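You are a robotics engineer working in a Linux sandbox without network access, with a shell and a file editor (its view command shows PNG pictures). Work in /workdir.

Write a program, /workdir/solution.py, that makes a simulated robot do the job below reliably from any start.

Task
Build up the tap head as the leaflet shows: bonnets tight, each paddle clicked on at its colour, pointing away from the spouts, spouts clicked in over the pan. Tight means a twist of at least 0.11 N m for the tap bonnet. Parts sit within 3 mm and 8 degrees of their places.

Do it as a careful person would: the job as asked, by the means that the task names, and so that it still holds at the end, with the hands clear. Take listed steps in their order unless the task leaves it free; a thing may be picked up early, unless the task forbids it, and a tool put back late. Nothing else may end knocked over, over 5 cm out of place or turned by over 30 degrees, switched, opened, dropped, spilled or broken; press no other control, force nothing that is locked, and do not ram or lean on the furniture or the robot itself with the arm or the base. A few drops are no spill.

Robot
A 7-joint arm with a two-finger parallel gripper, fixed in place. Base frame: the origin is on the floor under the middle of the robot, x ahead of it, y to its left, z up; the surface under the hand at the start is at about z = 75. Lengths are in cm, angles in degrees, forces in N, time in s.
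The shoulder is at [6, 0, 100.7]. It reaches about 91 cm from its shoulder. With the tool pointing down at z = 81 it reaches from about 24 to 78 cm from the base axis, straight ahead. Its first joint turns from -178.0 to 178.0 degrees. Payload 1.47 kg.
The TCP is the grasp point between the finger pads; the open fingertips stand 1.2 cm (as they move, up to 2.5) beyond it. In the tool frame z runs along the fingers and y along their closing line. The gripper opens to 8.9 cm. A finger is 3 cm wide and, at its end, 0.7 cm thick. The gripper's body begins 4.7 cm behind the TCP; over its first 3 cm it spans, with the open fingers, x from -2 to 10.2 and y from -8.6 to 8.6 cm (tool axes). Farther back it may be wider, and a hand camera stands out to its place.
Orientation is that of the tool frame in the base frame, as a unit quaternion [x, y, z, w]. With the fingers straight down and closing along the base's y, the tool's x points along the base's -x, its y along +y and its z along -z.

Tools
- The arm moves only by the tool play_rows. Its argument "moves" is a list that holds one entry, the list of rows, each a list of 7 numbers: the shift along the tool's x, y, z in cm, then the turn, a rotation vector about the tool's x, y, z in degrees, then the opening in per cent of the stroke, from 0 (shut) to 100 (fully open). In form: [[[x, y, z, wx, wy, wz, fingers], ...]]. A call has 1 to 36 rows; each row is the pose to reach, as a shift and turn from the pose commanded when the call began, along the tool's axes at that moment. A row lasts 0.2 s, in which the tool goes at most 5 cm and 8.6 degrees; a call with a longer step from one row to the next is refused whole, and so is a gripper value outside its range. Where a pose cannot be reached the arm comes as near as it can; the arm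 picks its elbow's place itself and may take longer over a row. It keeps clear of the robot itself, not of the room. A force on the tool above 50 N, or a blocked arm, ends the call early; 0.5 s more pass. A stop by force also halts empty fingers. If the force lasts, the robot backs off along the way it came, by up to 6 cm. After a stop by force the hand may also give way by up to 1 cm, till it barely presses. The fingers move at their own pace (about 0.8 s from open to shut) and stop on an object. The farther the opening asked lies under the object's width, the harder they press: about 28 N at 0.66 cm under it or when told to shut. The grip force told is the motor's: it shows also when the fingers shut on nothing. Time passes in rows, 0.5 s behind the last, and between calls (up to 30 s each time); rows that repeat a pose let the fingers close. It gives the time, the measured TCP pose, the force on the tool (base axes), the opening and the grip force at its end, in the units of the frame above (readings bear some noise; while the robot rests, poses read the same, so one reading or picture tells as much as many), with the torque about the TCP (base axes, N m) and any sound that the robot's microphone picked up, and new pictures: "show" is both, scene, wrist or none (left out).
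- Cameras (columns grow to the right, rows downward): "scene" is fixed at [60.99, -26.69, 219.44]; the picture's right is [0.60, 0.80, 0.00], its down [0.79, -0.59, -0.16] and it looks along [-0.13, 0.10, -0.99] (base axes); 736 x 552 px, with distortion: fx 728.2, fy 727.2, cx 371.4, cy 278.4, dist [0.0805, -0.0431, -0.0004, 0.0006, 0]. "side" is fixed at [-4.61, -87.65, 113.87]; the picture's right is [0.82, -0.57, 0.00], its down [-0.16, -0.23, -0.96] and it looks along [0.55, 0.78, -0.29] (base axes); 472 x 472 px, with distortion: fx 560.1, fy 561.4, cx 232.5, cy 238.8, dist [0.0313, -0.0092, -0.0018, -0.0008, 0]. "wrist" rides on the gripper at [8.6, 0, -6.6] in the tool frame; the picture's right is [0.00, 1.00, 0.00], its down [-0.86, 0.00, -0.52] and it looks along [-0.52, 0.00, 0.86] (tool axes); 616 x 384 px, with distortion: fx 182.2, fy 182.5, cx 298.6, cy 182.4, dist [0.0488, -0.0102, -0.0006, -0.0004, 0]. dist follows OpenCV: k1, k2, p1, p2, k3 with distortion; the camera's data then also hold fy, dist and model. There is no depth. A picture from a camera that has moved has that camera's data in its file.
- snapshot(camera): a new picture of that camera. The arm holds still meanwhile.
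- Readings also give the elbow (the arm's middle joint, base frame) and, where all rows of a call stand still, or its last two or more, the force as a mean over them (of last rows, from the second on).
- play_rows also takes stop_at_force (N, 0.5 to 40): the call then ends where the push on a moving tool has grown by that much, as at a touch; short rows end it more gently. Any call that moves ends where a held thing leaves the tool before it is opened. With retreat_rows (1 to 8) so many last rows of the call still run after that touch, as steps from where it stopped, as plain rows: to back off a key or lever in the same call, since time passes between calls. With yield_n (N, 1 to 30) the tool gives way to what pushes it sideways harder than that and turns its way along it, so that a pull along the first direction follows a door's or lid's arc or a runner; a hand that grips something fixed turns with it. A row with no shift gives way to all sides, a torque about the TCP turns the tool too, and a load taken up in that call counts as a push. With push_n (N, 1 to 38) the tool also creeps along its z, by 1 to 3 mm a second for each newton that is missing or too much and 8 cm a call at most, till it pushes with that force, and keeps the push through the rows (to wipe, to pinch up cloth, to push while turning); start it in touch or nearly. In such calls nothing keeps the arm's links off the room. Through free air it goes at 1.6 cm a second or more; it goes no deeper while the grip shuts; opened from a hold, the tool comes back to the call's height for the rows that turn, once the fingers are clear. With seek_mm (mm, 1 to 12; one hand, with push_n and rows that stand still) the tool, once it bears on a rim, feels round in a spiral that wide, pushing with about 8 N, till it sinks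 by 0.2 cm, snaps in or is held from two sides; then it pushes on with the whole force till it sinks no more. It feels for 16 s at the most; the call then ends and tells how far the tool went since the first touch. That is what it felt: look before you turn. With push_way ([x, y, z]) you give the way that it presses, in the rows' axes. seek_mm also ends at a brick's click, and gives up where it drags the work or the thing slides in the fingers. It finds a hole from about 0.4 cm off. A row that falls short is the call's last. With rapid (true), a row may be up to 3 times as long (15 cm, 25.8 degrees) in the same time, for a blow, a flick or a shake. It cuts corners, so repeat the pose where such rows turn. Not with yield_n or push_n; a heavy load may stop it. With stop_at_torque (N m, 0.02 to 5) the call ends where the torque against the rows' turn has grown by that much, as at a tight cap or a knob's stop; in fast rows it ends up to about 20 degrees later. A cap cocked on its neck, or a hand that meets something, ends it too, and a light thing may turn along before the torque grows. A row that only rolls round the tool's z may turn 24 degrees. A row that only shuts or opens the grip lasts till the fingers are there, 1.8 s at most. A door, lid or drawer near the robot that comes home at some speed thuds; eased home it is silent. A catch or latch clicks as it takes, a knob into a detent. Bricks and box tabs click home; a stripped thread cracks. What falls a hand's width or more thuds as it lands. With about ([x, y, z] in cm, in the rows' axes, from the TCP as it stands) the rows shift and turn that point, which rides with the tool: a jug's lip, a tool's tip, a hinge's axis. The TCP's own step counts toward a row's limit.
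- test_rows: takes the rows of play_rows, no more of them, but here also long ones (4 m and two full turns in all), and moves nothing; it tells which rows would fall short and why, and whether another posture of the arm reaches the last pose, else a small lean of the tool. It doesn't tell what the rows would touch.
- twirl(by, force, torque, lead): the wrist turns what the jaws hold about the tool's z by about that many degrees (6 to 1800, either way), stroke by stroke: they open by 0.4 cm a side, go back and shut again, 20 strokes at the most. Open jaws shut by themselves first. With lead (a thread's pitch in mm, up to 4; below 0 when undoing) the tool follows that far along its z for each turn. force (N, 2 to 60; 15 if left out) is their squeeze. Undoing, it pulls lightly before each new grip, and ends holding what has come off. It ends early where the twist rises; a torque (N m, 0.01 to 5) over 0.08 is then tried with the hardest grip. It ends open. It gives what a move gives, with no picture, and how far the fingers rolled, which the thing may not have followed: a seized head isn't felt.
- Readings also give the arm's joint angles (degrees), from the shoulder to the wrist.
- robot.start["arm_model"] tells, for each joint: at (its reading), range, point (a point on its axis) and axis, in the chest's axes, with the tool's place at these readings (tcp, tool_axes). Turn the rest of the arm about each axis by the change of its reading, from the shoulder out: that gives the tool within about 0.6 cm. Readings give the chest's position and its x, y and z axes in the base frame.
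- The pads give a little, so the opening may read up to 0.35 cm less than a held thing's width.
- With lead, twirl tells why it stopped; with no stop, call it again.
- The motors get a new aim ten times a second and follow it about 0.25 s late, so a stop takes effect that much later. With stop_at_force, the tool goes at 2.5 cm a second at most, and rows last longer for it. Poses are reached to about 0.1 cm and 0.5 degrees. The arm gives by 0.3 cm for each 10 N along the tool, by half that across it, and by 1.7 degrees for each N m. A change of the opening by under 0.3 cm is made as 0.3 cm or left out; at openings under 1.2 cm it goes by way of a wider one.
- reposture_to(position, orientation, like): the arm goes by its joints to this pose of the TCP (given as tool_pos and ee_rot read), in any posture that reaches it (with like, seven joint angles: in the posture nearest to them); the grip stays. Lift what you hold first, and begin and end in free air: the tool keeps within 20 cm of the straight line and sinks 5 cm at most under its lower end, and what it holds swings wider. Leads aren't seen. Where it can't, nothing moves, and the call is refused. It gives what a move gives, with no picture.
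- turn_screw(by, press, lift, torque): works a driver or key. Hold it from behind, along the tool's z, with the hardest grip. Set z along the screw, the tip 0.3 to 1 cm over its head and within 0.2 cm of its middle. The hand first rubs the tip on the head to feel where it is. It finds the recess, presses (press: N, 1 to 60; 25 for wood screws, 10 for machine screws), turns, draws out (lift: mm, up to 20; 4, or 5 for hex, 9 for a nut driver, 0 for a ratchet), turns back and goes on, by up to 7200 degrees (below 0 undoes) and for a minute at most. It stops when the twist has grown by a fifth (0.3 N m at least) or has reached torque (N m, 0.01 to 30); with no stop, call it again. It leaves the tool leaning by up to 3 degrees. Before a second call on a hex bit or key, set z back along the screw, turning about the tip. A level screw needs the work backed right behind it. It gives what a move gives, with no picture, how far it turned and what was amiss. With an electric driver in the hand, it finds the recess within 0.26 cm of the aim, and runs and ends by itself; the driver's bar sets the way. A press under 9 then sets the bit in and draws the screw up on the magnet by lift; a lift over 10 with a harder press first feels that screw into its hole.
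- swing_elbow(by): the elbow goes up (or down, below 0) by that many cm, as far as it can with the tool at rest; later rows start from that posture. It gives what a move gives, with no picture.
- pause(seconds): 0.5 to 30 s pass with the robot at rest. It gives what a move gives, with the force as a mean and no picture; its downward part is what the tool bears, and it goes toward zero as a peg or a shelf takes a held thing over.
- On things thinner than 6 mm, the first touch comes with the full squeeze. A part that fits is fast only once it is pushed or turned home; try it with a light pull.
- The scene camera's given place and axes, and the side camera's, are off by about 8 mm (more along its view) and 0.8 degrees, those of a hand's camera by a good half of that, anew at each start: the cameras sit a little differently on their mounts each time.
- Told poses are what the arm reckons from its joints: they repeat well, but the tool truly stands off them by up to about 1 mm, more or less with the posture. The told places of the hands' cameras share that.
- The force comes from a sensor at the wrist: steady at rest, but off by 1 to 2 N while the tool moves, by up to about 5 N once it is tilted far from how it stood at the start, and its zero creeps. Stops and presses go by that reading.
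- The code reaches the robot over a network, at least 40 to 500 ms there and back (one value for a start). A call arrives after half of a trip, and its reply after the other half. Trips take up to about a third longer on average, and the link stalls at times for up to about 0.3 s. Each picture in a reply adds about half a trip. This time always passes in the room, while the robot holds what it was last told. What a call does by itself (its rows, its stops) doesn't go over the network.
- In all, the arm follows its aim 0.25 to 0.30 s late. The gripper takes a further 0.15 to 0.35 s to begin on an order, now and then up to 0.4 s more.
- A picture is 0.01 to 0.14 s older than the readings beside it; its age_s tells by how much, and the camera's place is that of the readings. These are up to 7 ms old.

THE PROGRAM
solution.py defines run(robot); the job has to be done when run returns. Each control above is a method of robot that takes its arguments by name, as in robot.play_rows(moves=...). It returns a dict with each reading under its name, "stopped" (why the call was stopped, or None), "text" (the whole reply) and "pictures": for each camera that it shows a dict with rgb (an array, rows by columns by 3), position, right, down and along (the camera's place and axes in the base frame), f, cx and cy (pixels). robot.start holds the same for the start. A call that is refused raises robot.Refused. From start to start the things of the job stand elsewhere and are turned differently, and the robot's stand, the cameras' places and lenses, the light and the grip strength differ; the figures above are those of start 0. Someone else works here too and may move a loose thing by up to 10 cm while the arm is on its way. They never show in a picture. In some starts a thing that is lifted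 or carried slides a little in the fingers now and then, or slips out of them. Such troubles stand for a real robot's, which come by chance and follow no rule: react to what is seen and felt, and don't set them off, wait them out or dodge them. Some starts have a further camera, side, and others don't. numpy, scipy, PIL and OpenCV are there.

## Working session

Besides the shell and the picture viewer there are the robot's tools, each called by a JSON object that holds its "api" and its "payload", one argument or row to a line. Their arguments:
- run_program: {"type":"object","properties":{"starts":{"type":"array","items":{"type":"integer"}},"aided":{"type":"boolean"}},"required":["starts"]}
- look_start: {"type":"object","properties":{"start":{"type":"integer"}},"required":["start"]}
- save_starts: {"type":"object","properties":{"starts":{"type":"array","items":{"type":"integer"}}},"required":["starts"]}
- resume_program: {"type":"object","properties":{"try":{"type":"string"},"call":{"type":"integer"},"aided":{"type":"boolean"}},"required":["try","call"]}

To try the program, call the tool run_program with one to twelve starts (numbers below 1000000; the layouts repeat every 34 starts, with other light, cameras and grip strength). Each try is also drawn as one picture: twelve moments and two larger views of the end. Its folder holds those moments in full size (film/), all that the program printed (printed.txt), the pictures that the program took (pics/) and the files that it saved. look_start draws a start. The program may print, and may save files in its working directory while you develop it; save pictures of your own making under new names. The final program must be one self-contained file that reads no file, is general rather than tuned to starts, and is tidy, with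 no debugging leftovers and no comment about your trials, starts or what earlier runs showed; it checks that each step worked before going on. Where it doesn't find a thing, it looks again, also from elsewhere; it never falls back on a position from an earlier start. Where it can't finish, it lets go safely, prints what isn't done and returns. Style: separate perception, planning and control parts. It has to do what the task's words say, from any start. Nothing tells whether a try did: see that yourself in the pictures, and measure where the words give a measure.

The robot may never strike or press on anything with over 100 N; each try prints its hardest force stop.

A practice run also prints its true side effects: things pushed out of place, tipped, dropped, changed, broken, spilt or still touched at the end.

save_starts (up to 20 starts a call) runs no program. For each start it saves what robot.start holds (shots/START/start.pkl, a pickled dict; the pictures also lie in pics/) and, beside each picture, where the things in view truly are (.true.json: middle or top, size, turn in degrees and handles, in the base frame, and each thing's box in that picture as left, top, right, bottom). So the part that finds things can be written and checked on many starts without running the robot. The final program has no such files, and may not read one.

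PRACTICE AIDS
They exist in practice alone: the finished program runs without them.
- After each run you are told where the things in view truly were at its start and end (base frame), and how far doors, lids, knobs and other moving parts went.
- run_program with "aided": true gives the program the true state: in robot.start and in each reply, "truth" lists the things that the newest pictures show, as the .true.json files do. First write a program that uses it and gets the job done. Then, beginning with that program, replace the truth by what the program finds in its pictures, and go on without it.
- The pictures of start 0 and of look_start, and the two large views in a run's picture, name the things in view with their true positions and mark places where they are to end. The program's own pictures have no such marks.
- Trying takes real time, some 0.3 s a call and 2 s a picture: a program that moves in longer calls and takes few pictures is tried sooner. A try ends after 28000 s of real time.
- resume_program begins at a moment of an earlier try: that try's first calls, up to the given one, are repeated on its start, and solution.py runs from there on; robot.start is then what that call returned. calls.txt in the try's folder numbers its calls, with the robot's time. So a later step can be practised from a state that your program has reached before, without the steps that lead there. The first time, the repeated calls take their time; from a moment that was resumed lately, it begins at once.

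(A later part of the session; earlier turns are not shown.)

View /workdir/v/a.png

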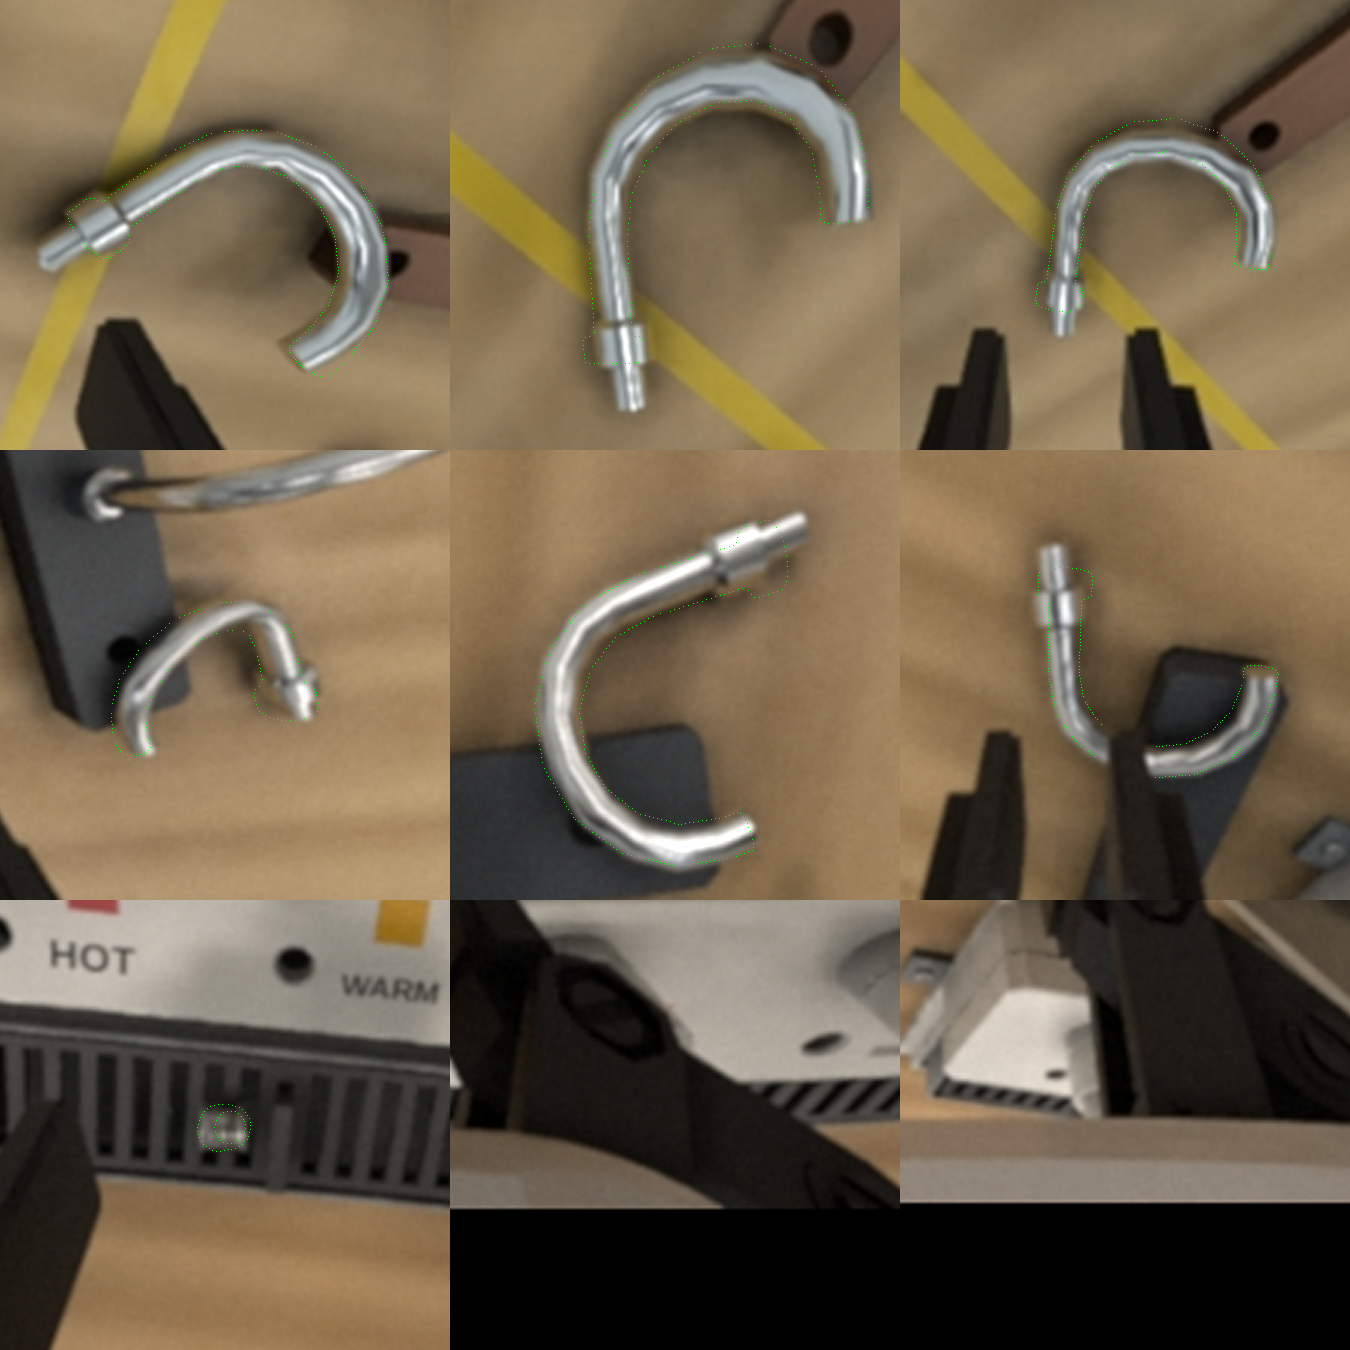

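```bash
cd /workdir && wc -l src/* && cat src/00_head* src/05_kinds*
```

```text
   146 src/00_head.py
   118 src/05_kinds.py
   161 src/10_view.py
   134 src/20_taphead.py
   115 src/25_fit.py
    67 src/27_spring.py
   406 src/30_bench.py
   108 src/33_stray.py
    56 src/35_check.py
   103 src/50_kin.py
   330 src/55_plan.py
   155 src/70_arm.py
   563 src/80_job.py
  2462 total
## context 7 (from 20:45 27 Dec): run 023 (12 starts run in parallel, 15 min; 2 were killed hard early, probably memory -> keep <=8 starts per call). Spout can end 5-6 deg off (turns in grip) -> comb it.
dev/resume.py: `python dev/build.py dev/resume.py [dev/exp.py]` + dev/resume.txt ("run step-name-substring") to resume a try with reconstructed Job state.
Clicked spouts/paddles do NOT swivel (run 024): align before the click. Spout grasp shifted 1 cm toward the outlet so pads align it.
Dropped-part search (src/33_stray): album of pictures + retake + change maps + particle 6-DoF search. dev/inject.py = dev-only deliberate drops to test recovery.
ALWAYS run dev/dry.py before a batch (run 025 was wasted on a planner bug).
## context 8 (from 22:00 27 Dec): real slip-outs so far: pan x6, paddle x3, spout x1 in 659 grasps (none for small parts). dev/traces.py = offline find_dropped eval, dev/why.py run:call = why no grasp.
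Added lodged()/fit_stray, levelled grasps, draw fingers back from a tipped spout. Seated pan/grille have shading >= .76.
"""Builds up the dispenser tap head: pan, grille, plungers, springs, bonnets, paddles, spouts.

Lengths are in cm, angles in degrees, forces in N. The file has four parts: geometry,
perception (hand camera), planning (grasps, free places, paths) and control (arm and job).
"""
import heapq
from contextlib import suppress
from dataclasses import dataclass, field, replace
from functools import cached_property, lru_cache, partial
from itertools import cycle, islice, product

import cv2
import numpy as np
from scipy.optimize import least_squares, linprog
from scipy.spatial import ConvexHull
from scipy.spatial.transform import Rotation

# =============================================================================
# Geometry
# =============================================================================

UP = np.array([0.0, 0.0, 1.0])
TOOL_DOWN = np.diag([-1.0, 1.0, -1.0])
BENCH_Z = 75.0
FULL_OPENING = 8.87

# The tap head, in its own frame: origin on the bench under the middle valve,
# x away from the pan, y along the row of valves.
VALVE_YS = (8.5, 0.0, -8.5)
DECK_Z = 4.0
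NECK_Z = 6.9
GRILLE_Z, PLUNGER_Z, SPRING_Z, PADDLE_Z, SPOUT_Z = 1.0, 4.6, 5.8, 7.8, 2.7      # the feet of the fitted parts
THREAD_START_Z, THREAD_END_Z, THREAD_LEAD_MM = 6.6, 6.0, 2.0                     # likewise for a bonnet
MARK_X, MARK_DY, MARK_SIDE = -2.4, -2.8, 1.4
SOCKET_X, SOCKET_RADIUS = -4.0, 0.55
POCKET_X, POCKET_Z = -10.2, 0.6
STATION_HALF_WIDTH = 44.0                        # tape lines part it from the next stations
COLOURS = ("red", "yellow", "blue")


class Trouble(Exception):
    """A step did not work out."""


def unit(v):
    return np.asarray(v, float) / np.linalg.norm(v)


def wrap(angle):
    return (angle + 180.0) % 360.0 - 180.0


def heading(v):
    return float(np.degrees(np.arctan2(v[1], v[0])))


def turn(vector):
    """Rotation matrix of a rotation vector in degrees."""
    return cv2.Rodrigues(np.radians(np.asarray(vector, float)))[0]


def turn_vector(matrix):
    return Rotation.from_matrix(matrix).as_rotvec(degrees=True)


def about_z(angle):
    return turn([0.0, 0.0, angle])


def tool_axes(yaw, pitch=0.0):
    """Fingers down; the hand camera trails the heading `yaw` and rises with `pitch`."""
    return about_z(yaw) @ TOOL_DOWN @ turn([0.0, pitch, 0.0])


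def fingertip_reach(opening):
    """How far the fingertips stand beyond the TCP: they swing on 5.5 cm links."""
    return float(np.sqrt(5.5 ** 2 - (opening / 2 - 0.89) ** 2)) - 3.0


@dataclass(frozen=True)
class Pose:
    p: np.ndarray
    R: np.ndarray

    @staticmethod
    def flat(x, y, z, yaw=0.0):
        return Pose(np.array([x, y, z], float), about_z(yaw))

    @property
    def yaw(self):
        return heading(self.R[:, 0])

    def at(self, points):
        return np.asarray(points, float) @ self.R.T + self.p

    def local(self, points):
        return (np.asarray(points, float) - self.p) @ self.R

    def inverse(self):
        return Pose(-self.R.T @ self.p, self.R.T)

    def __matmul__(self, other):
        return Pose(self.at(other.p), self.R @ other.R)

    def shifted(self, offset):
        return Pose(self.p + np.asarray(offset, float), self.R)

    def raised(self, height):
        return self.shifted(height * UP)

    def at_height(self, z):
        return self.raised(z - self.p[2])


def box(x, y, z):
    return np.array([[a, b, c] for a in x for b in y for c in z], float)


def ring(radius, z, count=24):
    a = np.arange(count) * 2 * np.pi / count
    return np.stack([radius * np.cos(a), radius * np.sin(a), np.full(count, float(z))], 1)


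def cylinder(radius, low, high):
    return np.vstack([ring(radius, low), ring(radius, high)])


def finger_solids(opening):
    """Convex pieces of the two fingers and their links, in the tool frame: end, shank, knuckle, link."""
    pad, tip = opening / 2, fingertip_reach(opening)
    elbow_y, elbow_z = 4.8 + 0.43 * opening, -3.0 - 0.24 * opening
    one = [box((-1.5, 1.5), (pad, pad + 0.7), (tip - 1.8, tip)),
           box((-1.5, 1.5), (pad, pad + 1.15), (tip - 5.4, tip - 1.8)),
           box((-1.8, 1.8), (pad + 0.3, pad + 1.6), (tip - 5.4, tip - 4.1)),
           np.vstack([box((-1.8, 1.8), (pad + 0.3, pad + 1.6), (tip - 5.2,)),
                      box((-1.8, 1.8), (elbow_y,), (elbow_z,)), box((-1.8, 1.8), (1.0, elbow_y), (-6.2,))])]
    return one + [solid * [1, -1, 1] for solid in one]


HAND_BODY = [box((-2.5, 3.2), (-5.2, 5.2), (-14.5, -4.7)),       # palm
             box((-5.4, -2.5), (-1.9, 1.9), (-11.6, -7.2)),      # the box on its back
             box((7.2, 10.4), (-2.3, 2.3), (-9.7, -5.5)),        # camera
             box((3.2, 8.0), (-0.8, 0.8), (-12.5, -7.5)),        # its stalk
             cylinder(5.4, -17.0, -14.5), cylinder(4.8, -29.0, -17.0)]




def tube(path, radius):
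    """Convex pieces of a round tube along a path of (x, z) points."""
    path = np.asarray(path, float)
    along = np.gradient(path, axis=0)
    hoops = [ring(radius, 0, 12) @ turn([0, np.degrees(np.arctan2(dx, dz)), 0]).T + [x, 0, z]
             for (x, z), (dx, dz) in zip(path, along)]
    return [np.vstack(pair) for pair in zip(hoops, hoops[1:])]


@dataclass(frozen=True, eq=False)
class Kind:
    """A sort of thing. Its frame stands under its axis and lies as the head's does once it is fitted."""
    name: str
    solids: list                                 # its bulk, in convex pieces
    looks: list                                  # groups of convex pieces whose outlines show as edges
    round: bool = False                          # the same from all sides
    falls: tuple = ()                            # how it lies once it has fallen over: turns about x, then y

    @cached_property
    def size(self):
        """Half of its longest extent."""
        return np.ptp(np.vstack(self.solids), axis=0).max() / 2

    @cached_property
    def rests(self):
        """Its pose on a level surface for each way that it can lie; the first is upright."""
        turns = [turn([0, dip, 0]) @ turn([roll, 0, 0]) for roll, dip in ((0, 0),) + self.falls]
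        return [Pose(-(np.vstack(self.solids) @ R[2]).min() * UP, R) for R in turns]

    def laid(self, rest, spot):
        """Its pose when it lies in one of its rests, with its middle over a spot."""
        return spot @ self.rests[rest].shifted(Thing(self, self.rests[rest]).middle * [-1, -1, 0])


@dataclass(eq=False)
class Thing:
    kind: Kind
    pose: Pose
    colour: str = ""
    support: float = 0.0                         # how well pictures bear its pose out, 0 to 1
    taken_after: int = 0                         # how many pictures the album held when it was last picked up
    witnesses: list = field(default_factory=list)    # the views that show it, if it lies where a look round would miss it

    @property
    def solids(self):
        return [self.pose.at(solid) for solid in self.kind.solids]

    @property
    def middle(self):
        corners = np.vstack(self.solids)
        return (corners.min(0) + corners.max(0)) / 2

    @property
    def bottom(self):
        return np.vstack(self.solids)[:, 2].min()

    @property
    def top(self):
        return np.vstack(self.solids)[:, 2].max()

    @property
    def name(self):
        return f"{self.colour} {self.kind.name}".strip()

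    @property
    def rest(self):
        """Which of its kind's rests it is nearest to."""
        return int(np.argmax([rest.R[2] @ self.pose.R[2] for rest in self.kind.rests]))

    @property
    def upright(self):
        return self.rest == 0

    def settled(self, floor):
        """The thing as it comes to lie when it is let go just over a level floor."""
        yaw = (self.pose @ self.kind.rests[self.rest].inverse()).yaw
        return replace(self, pose=self.kind.laid(self.rest, Pose.flat(*self.middle[:2], floor, yaw)))


def face(half_x, half_y, z):
    return box((-half_x, half_x), (-half_y, half_y), (z,))


def slab(half_x, half_y, low, high):
    return box((-half_x, half_x), (-half_y, half_y), (low, high))


SPOUT_PATH = [(0, 2.3), (0, 4.6)] + [(3 * np.cos(a) - 3, 4.9 + 3 * np.sin(a)) for a in np.linspace(0, np.pi, 9)]
SPOUT_SOLIDS = [cylinder(0.5, 0, 1.7), cylinder(0.8, 1.7, 2.3)] + tube(SPOUT_PATH + [(-6, 4.4)], 0.5)
PLUNGER_SOLIDS = [cylinder(0.8, 0, 1.0), cylinder(0.3, 1.0, 4.6)]
PADDLE_SOLIDS = [cylinder(1.08, 0, 1.85),
                 np.vstack([box((0.5,), (-0.8, 0.8), (0.08, 1.72)), box((4.72,), (-0.8, 0.8), (0.08, 0.82))])]

PAN = Kind("pan", [slab(2.8, 12.0, 0, 2.0)], [[face(2.77, 11.97, 2.0)]])
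GRILLE = Kind("grille", [slab(2.35, 11.55, 0, 1.7), slab(1.6, 0.3, 1.7, 3.2)], [[face(2.35, 11.52, 1.65)]])
PLUNGER = Kind("plunger", PLUNGER_SOLIDS, [PLUNGER_SOLIDS], round=True, falls=((98, 0),))
SPRING = Kind("spring", [cylinder(0.7, 0, 1.5)], [[cylinder(0.7, 0, 1.5)], [ring(0.52, 1.5)]],
              round=True, falls=((90, 0),))
BONNET = Kind("bonnet", [cylinder(1.57, 0, 1.8)],
              [[cylinder(1.57, 0, 1.8)], [ring(1.57, 1.8)], [ring(0.38, 1.8)]], round=True)
PADDLE = Kind("paddle", PADDLE_SOLIDS, [PADDLE_SOLIDS], falls=((90, 3.4), (-90, 3.4), (180, 16)))
SPOUT = Kind("spout", SPOUT_SOLIDS, [SPOUT_SOLIDS[1:]], falls=((92.5, -2.2), (-92.5, -2.2)))
RACK = Kind("spout rack", [slab(2.0, 9.0, 0, 1.8)], [[face(2.0, 9.0, 1.8)]])
PEG_PLATE = Kind("peg plate", [slab(2.0, 8.0, 0, 1.0)], [[face(2.0, 8.0, 1.0)]])
RACK_HOLES, RACK_FLOOR = (-6.0, 0.0, 6.0), 0.1
SPOUT_LEAN = 3.0                                 # a spout leans toward its outlet in the rack's loose hole
BLOCK = box((-5.95, 2.7), (-13.4, 13.4), (0, DECK_Z))
LUGS = box((-6.05, -3.75), (-15.7, 15.7), (0, 0.3))
LUG_SCREWS = [cylinder(0.45, 0, 0.55) + [-4.9, y, 0] for y in (-14.6, 14.6)]
POCKET = [box((-13.6, -5.95), (-13.4, 13.4), (0, POCKET_Z))] + [box(x, y, (0, 1.25)) for x, y in (
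    ((-13.6, -13.1), (-13.4, 13.4)), ((-7.2, -5.95), (-13.4, 13.4)),
    ((-13.6, -5.95), (-13.4, -12.1)), ((-13.6, -5.95), (12.1, 13.4)))]
VALVES = [cylinder(radius, DECK_Z, top) + [0, y, 0] for y in VALVE_YS for radius, top in ((1.5, 5.5), (1.18, NECK_Z))]
TAP_HEAD = Kind("tap head", [BLOCK, LUGS] + LUG_SCREWS + POCKET + VALVES, [])
```

```bash
cd /workdir && cat src/80_job*
```

```text
# =============================================================================
# Control: looking round
# =============================================================================

class Scout:
    """Moves the hand camera about to find the tap head and all that lies round it."""
    SHIFTS = ((0, 0), (-4, 8), (3, -8), (-7, -4), (6, 4))       # each survey looks from other places than the last

    def __init__(self, arm):
        self.arm, self.kin, self.rig = arm, arm.kinematics, arm.rig
        self.head = None
        self.close_views = []
        self.shifts = cycle(self.SHIFTS)

    def viewpoint(self, camera_place, pitch):
        """A reachable tool pose that has the hand camera at a place, or as near it as can be."""
        outward = unit((camera_place - self.kin.shoulder) * [1, 1, 0])
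        for shift in (0, -3, 3, -6, 6, -10, 10, -15, 15, -20, 20, -26, -34):
            for lean in (pitch, pitch - 12, pitch + 12, pitch - 24):
                R = tool_axes(heading(outward) + 180, lean)
                pose = Pose(camera_place + shift * outward - R @ self.rig.mount.p, R)
                if self.kin.reaches(pose):
                    return pose
        raise Trouble("no pose to look from")

    def locate_head(self):
        self.head = find_head(self.arm.look(), self.kin.shoulder)
        facing = heading((self.head.pose if self.head else self.arm.pose).p - self.kin.shoulder)
        self.arm.reposture(self.kin.from_polar([42.0, facing, BENCH_Z + 34, 0.0, 0.0, 180.0]))
        for azimuth in (facing, 0, 40, -40, 80, -80, 20, -20, 60, -60):
            if self.head and self.calibrate():
                return self.head
            place = self.kin.shoulder + about_z(azimuth)[:, 0] * 50
            self.arm.fly(self.viewpoint(np.r_[place[:2], BENCH_Z + 36], 25), BENCH_Z + 26)
            self.head = find_head(self.arm.look(), self.kin.shoulder)
        raise Trouble("the tap head was not found")

    def calibrate(self):
        """Looks at the head from all round, which fixes its place and the camera's mount."""
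        views = []
        for yaw, pitch, distance in ((180, 20, 24), (60, 0, 21), (100, 25, 19), (140, -15, 22), (180, 0, 19),
                                     (220, -15, 22), (260, 25, 19), (300, 0, 21)):
            R = tool_axes(self.head.pose.yaw + yaw, pitch)
            camera = self.head.pose.at([-4.0, -1.4, DECK_Z]) - distance * (R @ self.rig.mount.R[:, 2])
            pose = Pose(camera - R @ self.rig.mount.p, R)
            if not self.kin.reaches(pose):
                continue
            self.arm.fly(pose, BENCH_Z + (14 if views else 26))
            views.append(self.arm.look())
            if len(views) == 1:
                self.head = find_head(views[0], self.kin.shoulder)
                if not self.head:
                    return False
        if len(views) < 5 or calibrate(views, self.head, self.rig) > 0.6:
            return False
        learn_colours(views, self.head, self.rig)
        self.close_views = views
        return True

    def survey(self):
        """Pictures of the whole station; the first time, those of the calibration come with them."""
        views, self.close_views = self.close_views, []
        side = 1 if self.head.pose.local(self.arm.aim.p)[1] > 0 else -1
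        dx, dy = next(self.shifts)
        self.arm.grip = FULL_OPENING
        for x, pitch, ys in ((min(3 + dx, 4), 25, (42, 21, 0, -21, -42)), (-16 + dx, 10, (-42, -21, 0, 21, 42))):
            for y in ys:
                camera = self.head.pose.at([x, side * np.clip(y + dy, -45, 45), 27])
                self.arm.fly(self.viewpoint(camera, pitch), BENCH_Z + 17)
                views.append(self.arm.look())
        return views


# =============================================================================
# Control: taking, inserting and setting down
# =============================================================================

class Handler:
    """Takes parts from the bench and brings them to where they go."""
    LEAST_SUPPORT = {PAN: 0.3, GRILLE: 0.25, PLUNGER: 0.28, SPRING: 0.16, BONNET: 0.36, PADDLE: 0.48, SPOUT: 0.26}

    def __init__(self, arm, stock):
        self.arm, self.kin, self.stock = arm, arm.kinematics, stock
        self.part = self.grasp = None
        self.vain_looks = []                     # where the camera was when a part did not show
        self.retaken = []                        # the album's views that have been taken again

    def planner(self, without=None):
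        return Planner(self.kin, self.stock, without)

    def holding(self):
        return self.part is not None and self.arm.gripping

    def travel(self, goal, opening=None):
        """Goes to a pose. Jaws that are to be narrower there close before, those to be wider open after."""
        load = [skin(replace(self.part, pose=self.grasp.tool.inverse()).solids, 1.5)] if self.part else []
        if opening and opening < self.arm.grip:
            self.arm.set_grip(opening)
        self.arm.follow(self.planner().route(self.arm.aim, goal, self.arm.wrist, self.arm.opening, load))
        if opening and opening > self.arm.grip:
            self.arm.set_grip(opening)

    def look_down(self, points, height, axes=None):
        """A picture from some height right over some points."""
        axes = tool_axes(heading(points.mean(0) - self.kin.shoulder) + 180, 15) if axes is None else axes
        self.travel(self.planner().lookout(points, height, axes, self.arm.rig.mount, self.vain_looks), FULL_OPENING)
        view = self.arm.look()
        self.stock.remember([view])
        return view

    def look_at(self, thing, axes=None):
        """A close picture of a thing from above; a long one lies across it."""
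        if thing.kind in (PAN, GRILLE):
            away = abs(wrap(thing.pose.yaw - heading(thing.pose.p - self.kin.shoulder))) < 90
            axes = tool_axes(thing.pose.yaw + 180 * away, 15)
        corners = np.vstack(thing.solids)
        points = box(*zip(corners.min(0)[:2], corners.max(0)[:2]), (thing.top,)) if thing.kind.round else corners
        return self.look_down(points, thing.top + 12 - points[:, 2].mean(), axes)

    def search_springs(self, area, half_x, half_y):
        """The springs on a patch round a pose, by a close look."""
        return self.stock.check_springs(self.look_down(area.at(face(half_x, half_y, 1.5)), 13), area, half_x, half_y)

    def trace(self, part):
        """Looks for a dropped part by taking earlier pictures of the place again."""
        views, changes = [], []
        for old, things in self.stock.pictures_of(part, self.retaken):
            self.retaken.append(old)
            with suppress(Trouble):
                self.travel(old.tool, FULL_OPENING)
                views.append(self.arm.look())
                changes.append(change_map(old, views[-1], BENCH_Z + 2, self.stock.changes_since(things)))
        found = find_dropped(part, views, changes, self.stock.things) if len(views) > 1 else None
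        DEV_dump(self, part, views, changes, found)  # DEV
        if found and found.support > self.LEAST_SUPPORT[part.kind]:
            self.stock.missing.remove(part)
            self.stock.loose.append(found)

    def confirm(self, thing, views, shift):
        before = thing.pose
        support = self.stock.refit(thing, views, shift)
        print("  seen", thing.name, round(support, 2), (thing.pose.p - before.p).round(2)[:2], thing.pose.p.round(2))  # DEV
        if support < self.LEAST_SUPPORT[thing.kind]:
            self.stock.doubt(thing)
            self.vain_looks.append(views[-1].told.p)
            raise Trouble(f"the {thing.name} is not where it was")

    def inspect(self, thing):
        """Makes sure of a loose part and its pose by a close look. Gives the picture."""
        grasp = next(self.planner(thing).grasps(thing), None)
        view = self.look_at(thing, grasp and grasp.on(thing.pose).R)
        self.confirm(thing, [view], 0.8)
        return view

    def take(self, thing, grasp, first_view):
        self.travel(hover_over(thing, grasp.on(thing.pose)), grasp.opening)
        self.confirm(thing, [first_view, self.arm.look()], 0.3)
        racked = thing.kind is SPOUT and thing.upright
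        bare_load = self.arm.load() if racked else None
        pose = grasp.on(thing.pose)
        if self.arm.feel(pose, 0.3, 4.0) and self.short_of(pose) > (0.55 if thing.witnesses else 0.25):
            self.stock.doubt(thing)
            raise Trouble(f"the fingers met something beside the {thing.name}")
        self.arm.set_grip(grasp.hold.width - grasp.hold.squeeze)
        print("  took", thing.name, thing.rest, self.arm.opening, self.arm.reading["grip_force"], self.kin.polar(pose).round())  # DEV
        if not self.arm.gripping or abs(self.arm.opening - grasp.hold.width + 0.15) > 0.5 \
                or thing.kind is PAN and support_of(thing, self.arm.look()) < 0.2:
            self.stock.doubt(thing)
            raise Trouble(f"the {thing.name} was not gripped well")
        if racked:
            self.draw_from_rack(pose @ grasp.tool.inverse(), grasp, bare_load)
        else:
            self.arm.move(self.arm.aim.raised(2.0), 0.7)
        self.stock.loose.remove(thing)
        self.part, self.grasp = replace(thing, taken_after=len(self.stock.album), witnesses=[]), grasp
        self.arm.move(self.arm.aim.raised(3.5))

    def draw_from_rack(self, spout, grasp, bare_load):
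        """Stands a gripped spout straight in its hole, so that it does not bind, and draws it out."""
        straight = Pose.flat(*(spout.at(0.9 * UP) - 0.9 * UP), spout.yaw) @ grasp.tool
        self.arm.move(straight)
        self.arm.spiral_in(straight, 0.1)
        self.arm.move(straight.raised(2.6), 0.3)
        load = self.arm.load() - bare_load
        print("  load", round(load, 2))  # DEV
        if load > 0.95:
            self.arm.feel(straight)
            raise Trouble("the rack came up with the spout")

    def carry(self, pose, height):
        """Brings the held part to some height over a pose. Gives the tool's pose for when it is there."""
        seat = pose @ self.grasp.tool
        self.travel(seat.raised(height))
        self.arm.look()
        if not self.holding():
            raise Trouble(f"the {self.part.name} slipped from the fingers")
        return seat

    def short_of(self, seat):
        return self.arm.pose.p[2] - seat.p[2]

    def insert(self, seat, snug, loose, beyond=0.8):
        """Lowers the held part to its seat, and feels round for the way in where it meets a rim.

        It is in when it gets within `snug` of the seat. As it may have slid along the pads, it is also in when it
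        gets within `loose` and no deeper, and the way in is also sought a little to either side.
        """
        above, along_pads = seat.at_height(self.arm.aim.p[2]), unit(np.cross(seat.R[:, 1], UP))
        for aside in (0.0, 0.55, -0.55):
            if aside:
                self.arm.move(self.arm.aim.at_height(above.p[2]), 1.0)
                self.arm.move(above.shifted(aside * along_pads))
            for _ in range(3):
                touched = self.arm.feel(self.arm.aim.at_height(seat.p[2] - beyond))
                before = self.short_of(seat)
                print("  down", touched, round(before, 2))  # DEV
                if before > snug and self.holding():
                    self.arm.press(5, seek_mm=4)
                    print("  seek", (self.arm.pose.p - seat.p).round(2), str(self.arm.reading["stopped"])[:70])  # DEV
                if not self.holding():
                    raise Trouble(f"the {self.part.name} slipped from the fingers")
                stuck = before - self.short_of(seat) < 0.15
                if self.short_of(seat) < (loose if stuck else snug):
                    return
                if stuck:
                    break
        raise Trouble(f"the {self.part.name} does not go in")

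    def let_go(self, gap=0.8):
        """Opens the jaws a little and rises till the hand is clear; a finger in a spout's arch is drawn out first."""
        hooked = self.part and self.part.kind is SPOUT and abs(self.grasp.tool.R[0, 1]) > 0.5
        self.arm.set_grip(self.arm.opening + gap)
        self.part = self.grasp = None
        if hooked:
            self.arm.move(self.arm.aim @ Pose.flat(0, 0, -3.0), 1.0)
        self.rise()

    def rise(self):
        planner = self.planner()
        poses = [self.arm.aim.raised(height) for height in range(3, 17)]
        self.arm.move(next((pose for pose in poses if planner.clear([pose], [0.0, 4.0, FULL_OPENING])), poses[-1]), 2.0)

    def set_down(self, pose):
        """Puts the held part on the bench, or a spout in the rack. Gives it as it should then lie."""
        seat = self.carry(pose, 3.0)
        thing = replace(self.part, pose=pose, support=1.0)
        if thing.kind is SPOUT and thing.upright:
            self.insert(seat, 0.4, 1.0)
        else:
            self.arm.feel(seat.raised(-0.8), 0.15, 2.5)
            thing = thing.settled(BENCH_Z)
        self.stock.loose.append(thing)
        self.let_go()
        if thing.kind is SPOUT and not thing.upright:
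            thing.witnesses = [self.arm.look()]
        return thing

    def move_aside(self, thing, view):
        plan = self.planner(thing).to_free_spot(thing)
        if not plan:
            self.stock.doubt(thing)
            raise Trouble(f"the {thing.name} cannot be got at")
        self.take(thing, plan[0], view)
        return self.set_down(plan[1])

    def free_the_hand(self):
        """Sets down what the hand holds, if anything, and leaves it open and clear of all things."""
        if self.holding():
            self.rise()
            self.set_down(self.planner().free_goal(self.part, self.grasp) or self.part.pose)
            return
        if self.part:
            self.stock.missing.append(replace(self.part, pose=self.arm.pose @ self.grasp.tool.inverse()))
        self.let_go()


# =============================================================================
# Control: the job
# =============================================================================

class Job:
    TRIES = 7                                    # for each step

    def __init__(self, robot):
        self.arm = Arm(robot)
        self.scout = Scout(self.arm)
        self.head = self.stock = self.hands = None
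        self.clicked = []
        self.failures = 0                        # of the step in hand

    # ---- finding and fetching ----

    def begin(self):
        self.head = self.scout.locate_head()
        self.stock = Stock(self.head, [Thing(TAP_HEAD, self.head.pose)])
        self.hands = Handler(self.arm, self.stock)
        self.look_round()

    def look_round(self):
        self.stock.update(self.scout.survey())

    def choose(self, part):
        """The likeliest of the loose things that may serve as a part."""
        things = [thing for thing in self.stock.loose if thing.kind is part.kind and thing.colour == part.colour]
        if part.kind is SPRING and all(self.stock.doubts(thing) for thing in things):
            things = self.comb_for_springs() or things
        if not things:
            raise Trouble(f"no {part.name} is in sight")
        return max(things, key=self.stock.promise)

    def comb_for_springs(self):
        """Close looks all over the station, till one shows a spring."""
        for row, x in enumerate((-12, -21, -3, 6)):
            for y in range(-40, 41, 10):
                with suppress(Trouble):
                    springs = self.hands.search_springs(self.head.spot(x, y * (-1) ** row, 0), 4.5, 5.0)
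                    if springs := [spring for spring in springs if not self.stock.doubts(spring)]:
                        return springs
        return []

    def fetch(self, part, place, height):
        """Holds a part at some height over a place; one that lies awkwardly is first set down elsewhere."""
        thing = self.choose(part)
        for _ in range(6):
            view = self.hands.inspect(thing)
            plan = self.hands.planner(thing).to_place(thing, place)
            if plan:
                self.hands.take(thing, plan[0], view)
                return self.hands.carry(plan[1], height)
            may_topple = not thing.upright and part.kind in (PLUNGER, PADDLE)
            thing = self.hands.move_aside(thing, view)
            if may_topple:
                self.look_round()
                thing = self.choose(part)
        raise Trouble(f"no grasp fits the {part.name}")

    def clear_pocket(self):
        """Sets the springs that lie where the pan goes out on the bench."""
        for y in VALVE_YS:
            area = self.head.spot(POCKET_X, y, POCKET_Z)
            for _ in range(4):
                springs = [spring for spring in self.hands.search_springs(area, 3.6, 4.8)
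                           if (np.abs(self.head.pose.local(spring.middle)[:2] - [POCKET_X, 0]) < [4.3, 13.4]).all()]
                if not springs:
                    break
                spring = max(springs, key=self.stock.promise)
                self.hands.move_aside(spring, self.hands.inspect(spring))

    # ---- fitting ----

    def in_place(self, part):
        """Whether a close look shows a part at its place. A grille that lies a little off is noted as loose."""
        seen = fitted_part(part, self.hands.look_at(part))
        if seen and part.kind is GRILLE and (
                seen.support < 0.7 or np.linalg.norm(seen.pose.p - part.pose.p) > 0.26 + 0.04 * self.failures):
            self.stock.loose = [thing for thing in self.stock.loose if thing.kind is not GRILLE] + [seen]
            return False
        return seen is not None

    def fit(self, part, bring_home):
        """Has a part brought home, unless it has got there in a failed try, and checks that it is."""
        self.stock.missing = [thing for thing in self.stock.missing if thing.kind is part.kind]
        if self.failures and self.in_place(part):
            self.stock.loose = [thing for thing in self.stock.loose if np.linalg.norm(thing.middle - part.middle) > 1.2]
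            self.stock.missing = [thing for thing in self.stock.missing if np.linalg.norm(thing.middle - part.middle) > 5]
            self.stock.fixed.append(part)
            return
        bring_home(part)
        part.taken_after = self.hands.part.taken_after
        self.stock.fixed.append(part)
        try:
            self.hands.let_go(0.35 if part.kind is PAN else 0.9)
            if not self.in_place(part):
                raise Trouble(f"the {part.name} does not show at its place")
        except Trouble:
            self.stock.fixed.remove(part)
            self.stock.missing.append(replace(part))
            raise

    def seat_pan(self, part):
        off_the_block = -0.08 * part.pose.R[:, 0]
        seat = self.fetch(part, part.pose.shifted(off_the_block), 4.5)
        self.hands.insert(seat, 0.15, 0.9)
        self.arm.spiral_in(seat.shifted(-off_the_block).at_height(self.arm.aim.p[2] + 0.05), 0.0)

    def seat_grille(self, part):
        """The last circling also brings the pan to the middle of its play."""
        seat = self.fetch(part, part.pose, 3.5)
        self.hands.insert(seat, 0.15, 0.9)
        self.arm.spiral_in(seat.at_height(self.arm.aim.p[2] + 0.05), 0.25)

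    def seat_plunger(self, part):
        self.hands.insert(self.fetch(part, part.pose, 4.0), 0.3, 1.0)

    def seat_spring(self, part):
        """It is let go with its foot in the valve's neck, and sinks the rest of the way."""
        self.hands.insert(self.fetch(part, part.pose.raised(0.65), 4.0), 0.2, 0.9, beyond=0.2)

    def seat_bonnet(self, part):
        self.hands.insert(self.fetch(part, part.pose, 3.8), 0.3, 0.75)

    def seat_paddle(self, part):
        self.hands.insert(self.fetch(part, part.pose, 2.6), 0.3, 0.85)

    def seat_spout(self, part):
        seat = self.fetch(part, part.pose, 2.6)
        self.arm.sounds.clear()
        self.hands.insert(seat, 0.1, 0.55, beyond=1.0)
        self.click(part, (19, 26))

    def click(self, part, forces):
        """Presses down, harder if need be, till a part is heard to snap home."""
        for force in forces:
            self.arm.press(force, rows=12, yield_n=2)
            print("  pressed", self.arm.sounds, self.arm.pose.local(part.pose.p).round(2), self.arm.reading["ft_force"])  # DEV
            self.arm.ease_off()
            print("  eased", self.arm.pose.local(part.pose.p).round(2), self.arm.reading["ft_force"])  # DEV
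            if any("snap" in sound or "click" in sound for sound in self.arm.sounds):
                return self.clicked.append(part)
        raise Trouble(f"the {part.name} did not click home")

    def feel_top(self, top, opening):
        """Sets the fingertips down on a spot. Gives how much higher they met something."""
        pose = top @ pinch(180, 0, 0, 0.0, opening)
        self.hands.travel(pose.raised(3.2), max(opening, 1.4))
        if not opening:
            self.arm.set_grip(0.0)
        self.arm.feel(pose.raised(-0.6))
        print("  top", round(self.hands.short_of(pose), 2))  # DEV
        return self.hands.short_of(pose)

    def tighten(self, bonnet):
        """Starts the bonnet on its thread under a push, screws it down till it is tight, and feels that it is down."""
        home = bonnet.pose.raised(THREAD_END_Z - THREAD_START_Z)
        grip = Pose.flat(*bonnet.pose.p) @ pinch(heading(home.p - self.arm.kinematics.shoulder) + 270, 0, 0, 0.4, 3.14)
        self.hands.travel(grip.raised(4.0), 4.4)
        self.arm.look()
        self.arm.feel(grip, 0.4, 4.0)
        self.arm.set_grip(2.4)
        if not self.arm.gripping or self.hands.short_of(grip) > 0.5:
            raise Trouble("the bonnet could not be gripped")
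        self.arm.press(5)
        turned = self.arm.roll(200, 12, push_n=5, stop_at_torque=0.12)
        print("  rolled", round(turned), self.arm.reading["stopped"], (self.arm.pose.p - grip.p).round(2))  # DEV
        for _ in range(4):
            turned += self.arm.twirl(1400 - turned, THREAD_LEAD_MM, torque=0.2)
            print("  twirled", round(turned), self.arm.reading["stopped"], (self.arm.pose.p - grip.p).round(2))  # DEV
            if self.arm.reading["stopped"] or turned > 1300:
                break
        if "twist" not in str(self.arm.reading["stopped"]):
            raise Trouble("the bonnet did not get tight")
        tight = self.arm.aim
        self.hands.rise()
        if self.feel_top(home.raised(1.8), 1.4) > 0.3:
            self.hands.rise()
            self.hands.travel(tight.raised(4.0), 4.4)
            self.arm.feel(tight, 0.4, 4.0)
            self.arm.twirl(-turned - 60, -THREAD_LEAD_MM, torque=0.4)
            raise Trouble("the bonnet had bound on its thread")
        self.hands.rise()
        bonnet.pose = home

    def point_paddle(self, paddle):
        """Sees that a paddle, still loose on its stem, points straight back; closing jaws bring its lever round."""
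        for _ in range(3):
            seen = fitted_part(paddle, self.hands.look_at(paddle))
            if not seen:
                raise Trouble(f"the {paddle.name} does not show on its stem")
            if abs(wrap(seen.pose.yaw - paddle.pose.yaw)) < 3.5:
                return
            lever = paddle.pose @ Pose.flat(3.2, 0, 0) @ pinch(180, 0, 0, 0.0, 1.6)
            self.hands.travel(lever.raised(4.0), 5.6)
            self.arm.feel(lever, 0.3, 3.0)
            self.arm.set_grip(1.7)
            self.hands.let_go()
        raise Trouble(f"the {paddle.name} does not point away from the spouts")

    def click_spout(self, spout):
        """For a spout that slid from the fingers in its socket; any other was clicked in as it was brought."""
        if spout in self.clicked:
            return
        grasp = all_grasps(SPOUT, 0)[0]
        self.hands.travel(hover_over(spout, grasp.on(spout.pose)), grasp.opening)
        self.arm.feel(grasp.on(spout.pose), 0.3, 4.0)
        self.arm.set_grip(0.0)
        self.arm.sounds.clear()
        self.click(spout, (19, 26))
        self.hands.let_go()

    def click_paddle(self, paddle):
        if paddle in self.clicked:
            return
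        self.point_paddle(paddle)
        if abs(self.feel_top(paddle.pose.raised(1.9), 0.0)) > 0.5:
            raise Trouble(f"the {paddle.name} is not down on its stem")
        self.arm.sounds.clear()
        self.click(paddle, (32, 37))
        self.hands.rise()

    # ---- the steps, and what to do when one fails ----

    def steps(self):
        """The leaflet's steps in their order, as (what, how)."""
        def fitting(part, bring_home, where=""):
            return f"fitting the {part.name}{where}", partial(self.fit, part, bring_home)

        spot = self.head.spot
        valves = [(y, colour, f" of the {colour} valve") for y, colour in zip(VALVE_YS, self.head.colours)]
        steps = [("clearing the pocket", self.clear_pocket),
                 fitting(Thing(PAN, spot(POCKET_X, 0, POCKET_Z)), self.seat_pan),
                 fitting(Thing(GRILLE, spot(POCKET_X, 0, GRILLE_Z)), self.seat_grille)]
        steps += [fitting(Thing(PLUNGER, spot(0, y, PLUNGER_Z)), self.seat_plunger, where) for y, _, where in valves]
        steps += [fitting(Thing(SPRING, spot(0, y, SPRING_Z)), self.seat_spring, where) for y, _, where in valves]
        for y, _, where in valves:
            bonnet = Thing(BONNET, spot(0, y, THREAD_START_Z))
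            steps += [fitting(bonnet, self.seat_bonnet, where), (f"tightening the bonnet{where}", partial(self.tighten, bonnet))]
        for y, colour, _ in valves:
            paddle = Thing(PADDLE, spot(0, y, PADDLE_Z), colour)
            steps += [fitting(paddle, self.seat_paddle), (f"clicking the {paddle.name} on", partial(self.click_paddle, paddle))]
        for y, _, where in valves:
            spout = Thing(SPOUT, spot(SOCKET_X, y, SPOUT_Z))
            steps += [fitting(spout, self.seat_spout, where), (f"clicking the spout{where} in", partial(self.click_spout, spout))]
        return steps

    def persist(self, what, step):
        """Does a step; after each failure it frees the hand, looks round and tries again. True if it worked."""
        print(what)  # DEV
        for self.failures in range(self.TRIES):
            try:
                if self.failures:
                    self.hands.free_the_hand()
                    for part in list(self.stock.missing):
                        self.hands.trace(part)
                    self.look_round()
                step()
                return True
            except Exception as trouble:
                print(f"While {what}: {trouble}")
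                isinstance(trouble, Trouble) or print(__import__("traceback").format_exc())  # DEV
        return False

    def stand_clear(self):
        """Ends with an empty hand high over the bench."""
        for _ in range(3):
            with suppress(Trouble):
                if self.hands.part or self.arm.aim.p[2] < BENCH_Z + 14:
                    self.hands.free_the_hand()
                return self.hands.travel(self.arm.aim.at_height(BENCH_Z + 27), FULL_OPENING)

    def do_all(self):
        try:
            self.begin()
        except Trouble as trouble:
            return print(f"Nothing is done: {trouble}.")
        left = self.steps()
        while left and self.persist(*left[0]):
            left.pop(0)
        self.stand_clear()
        print("Not done: " + "; ".join(what for what, _ in left) + "." if left else "The tap head is built up.")


def run(robot):
    Job(robot).do_all()
```

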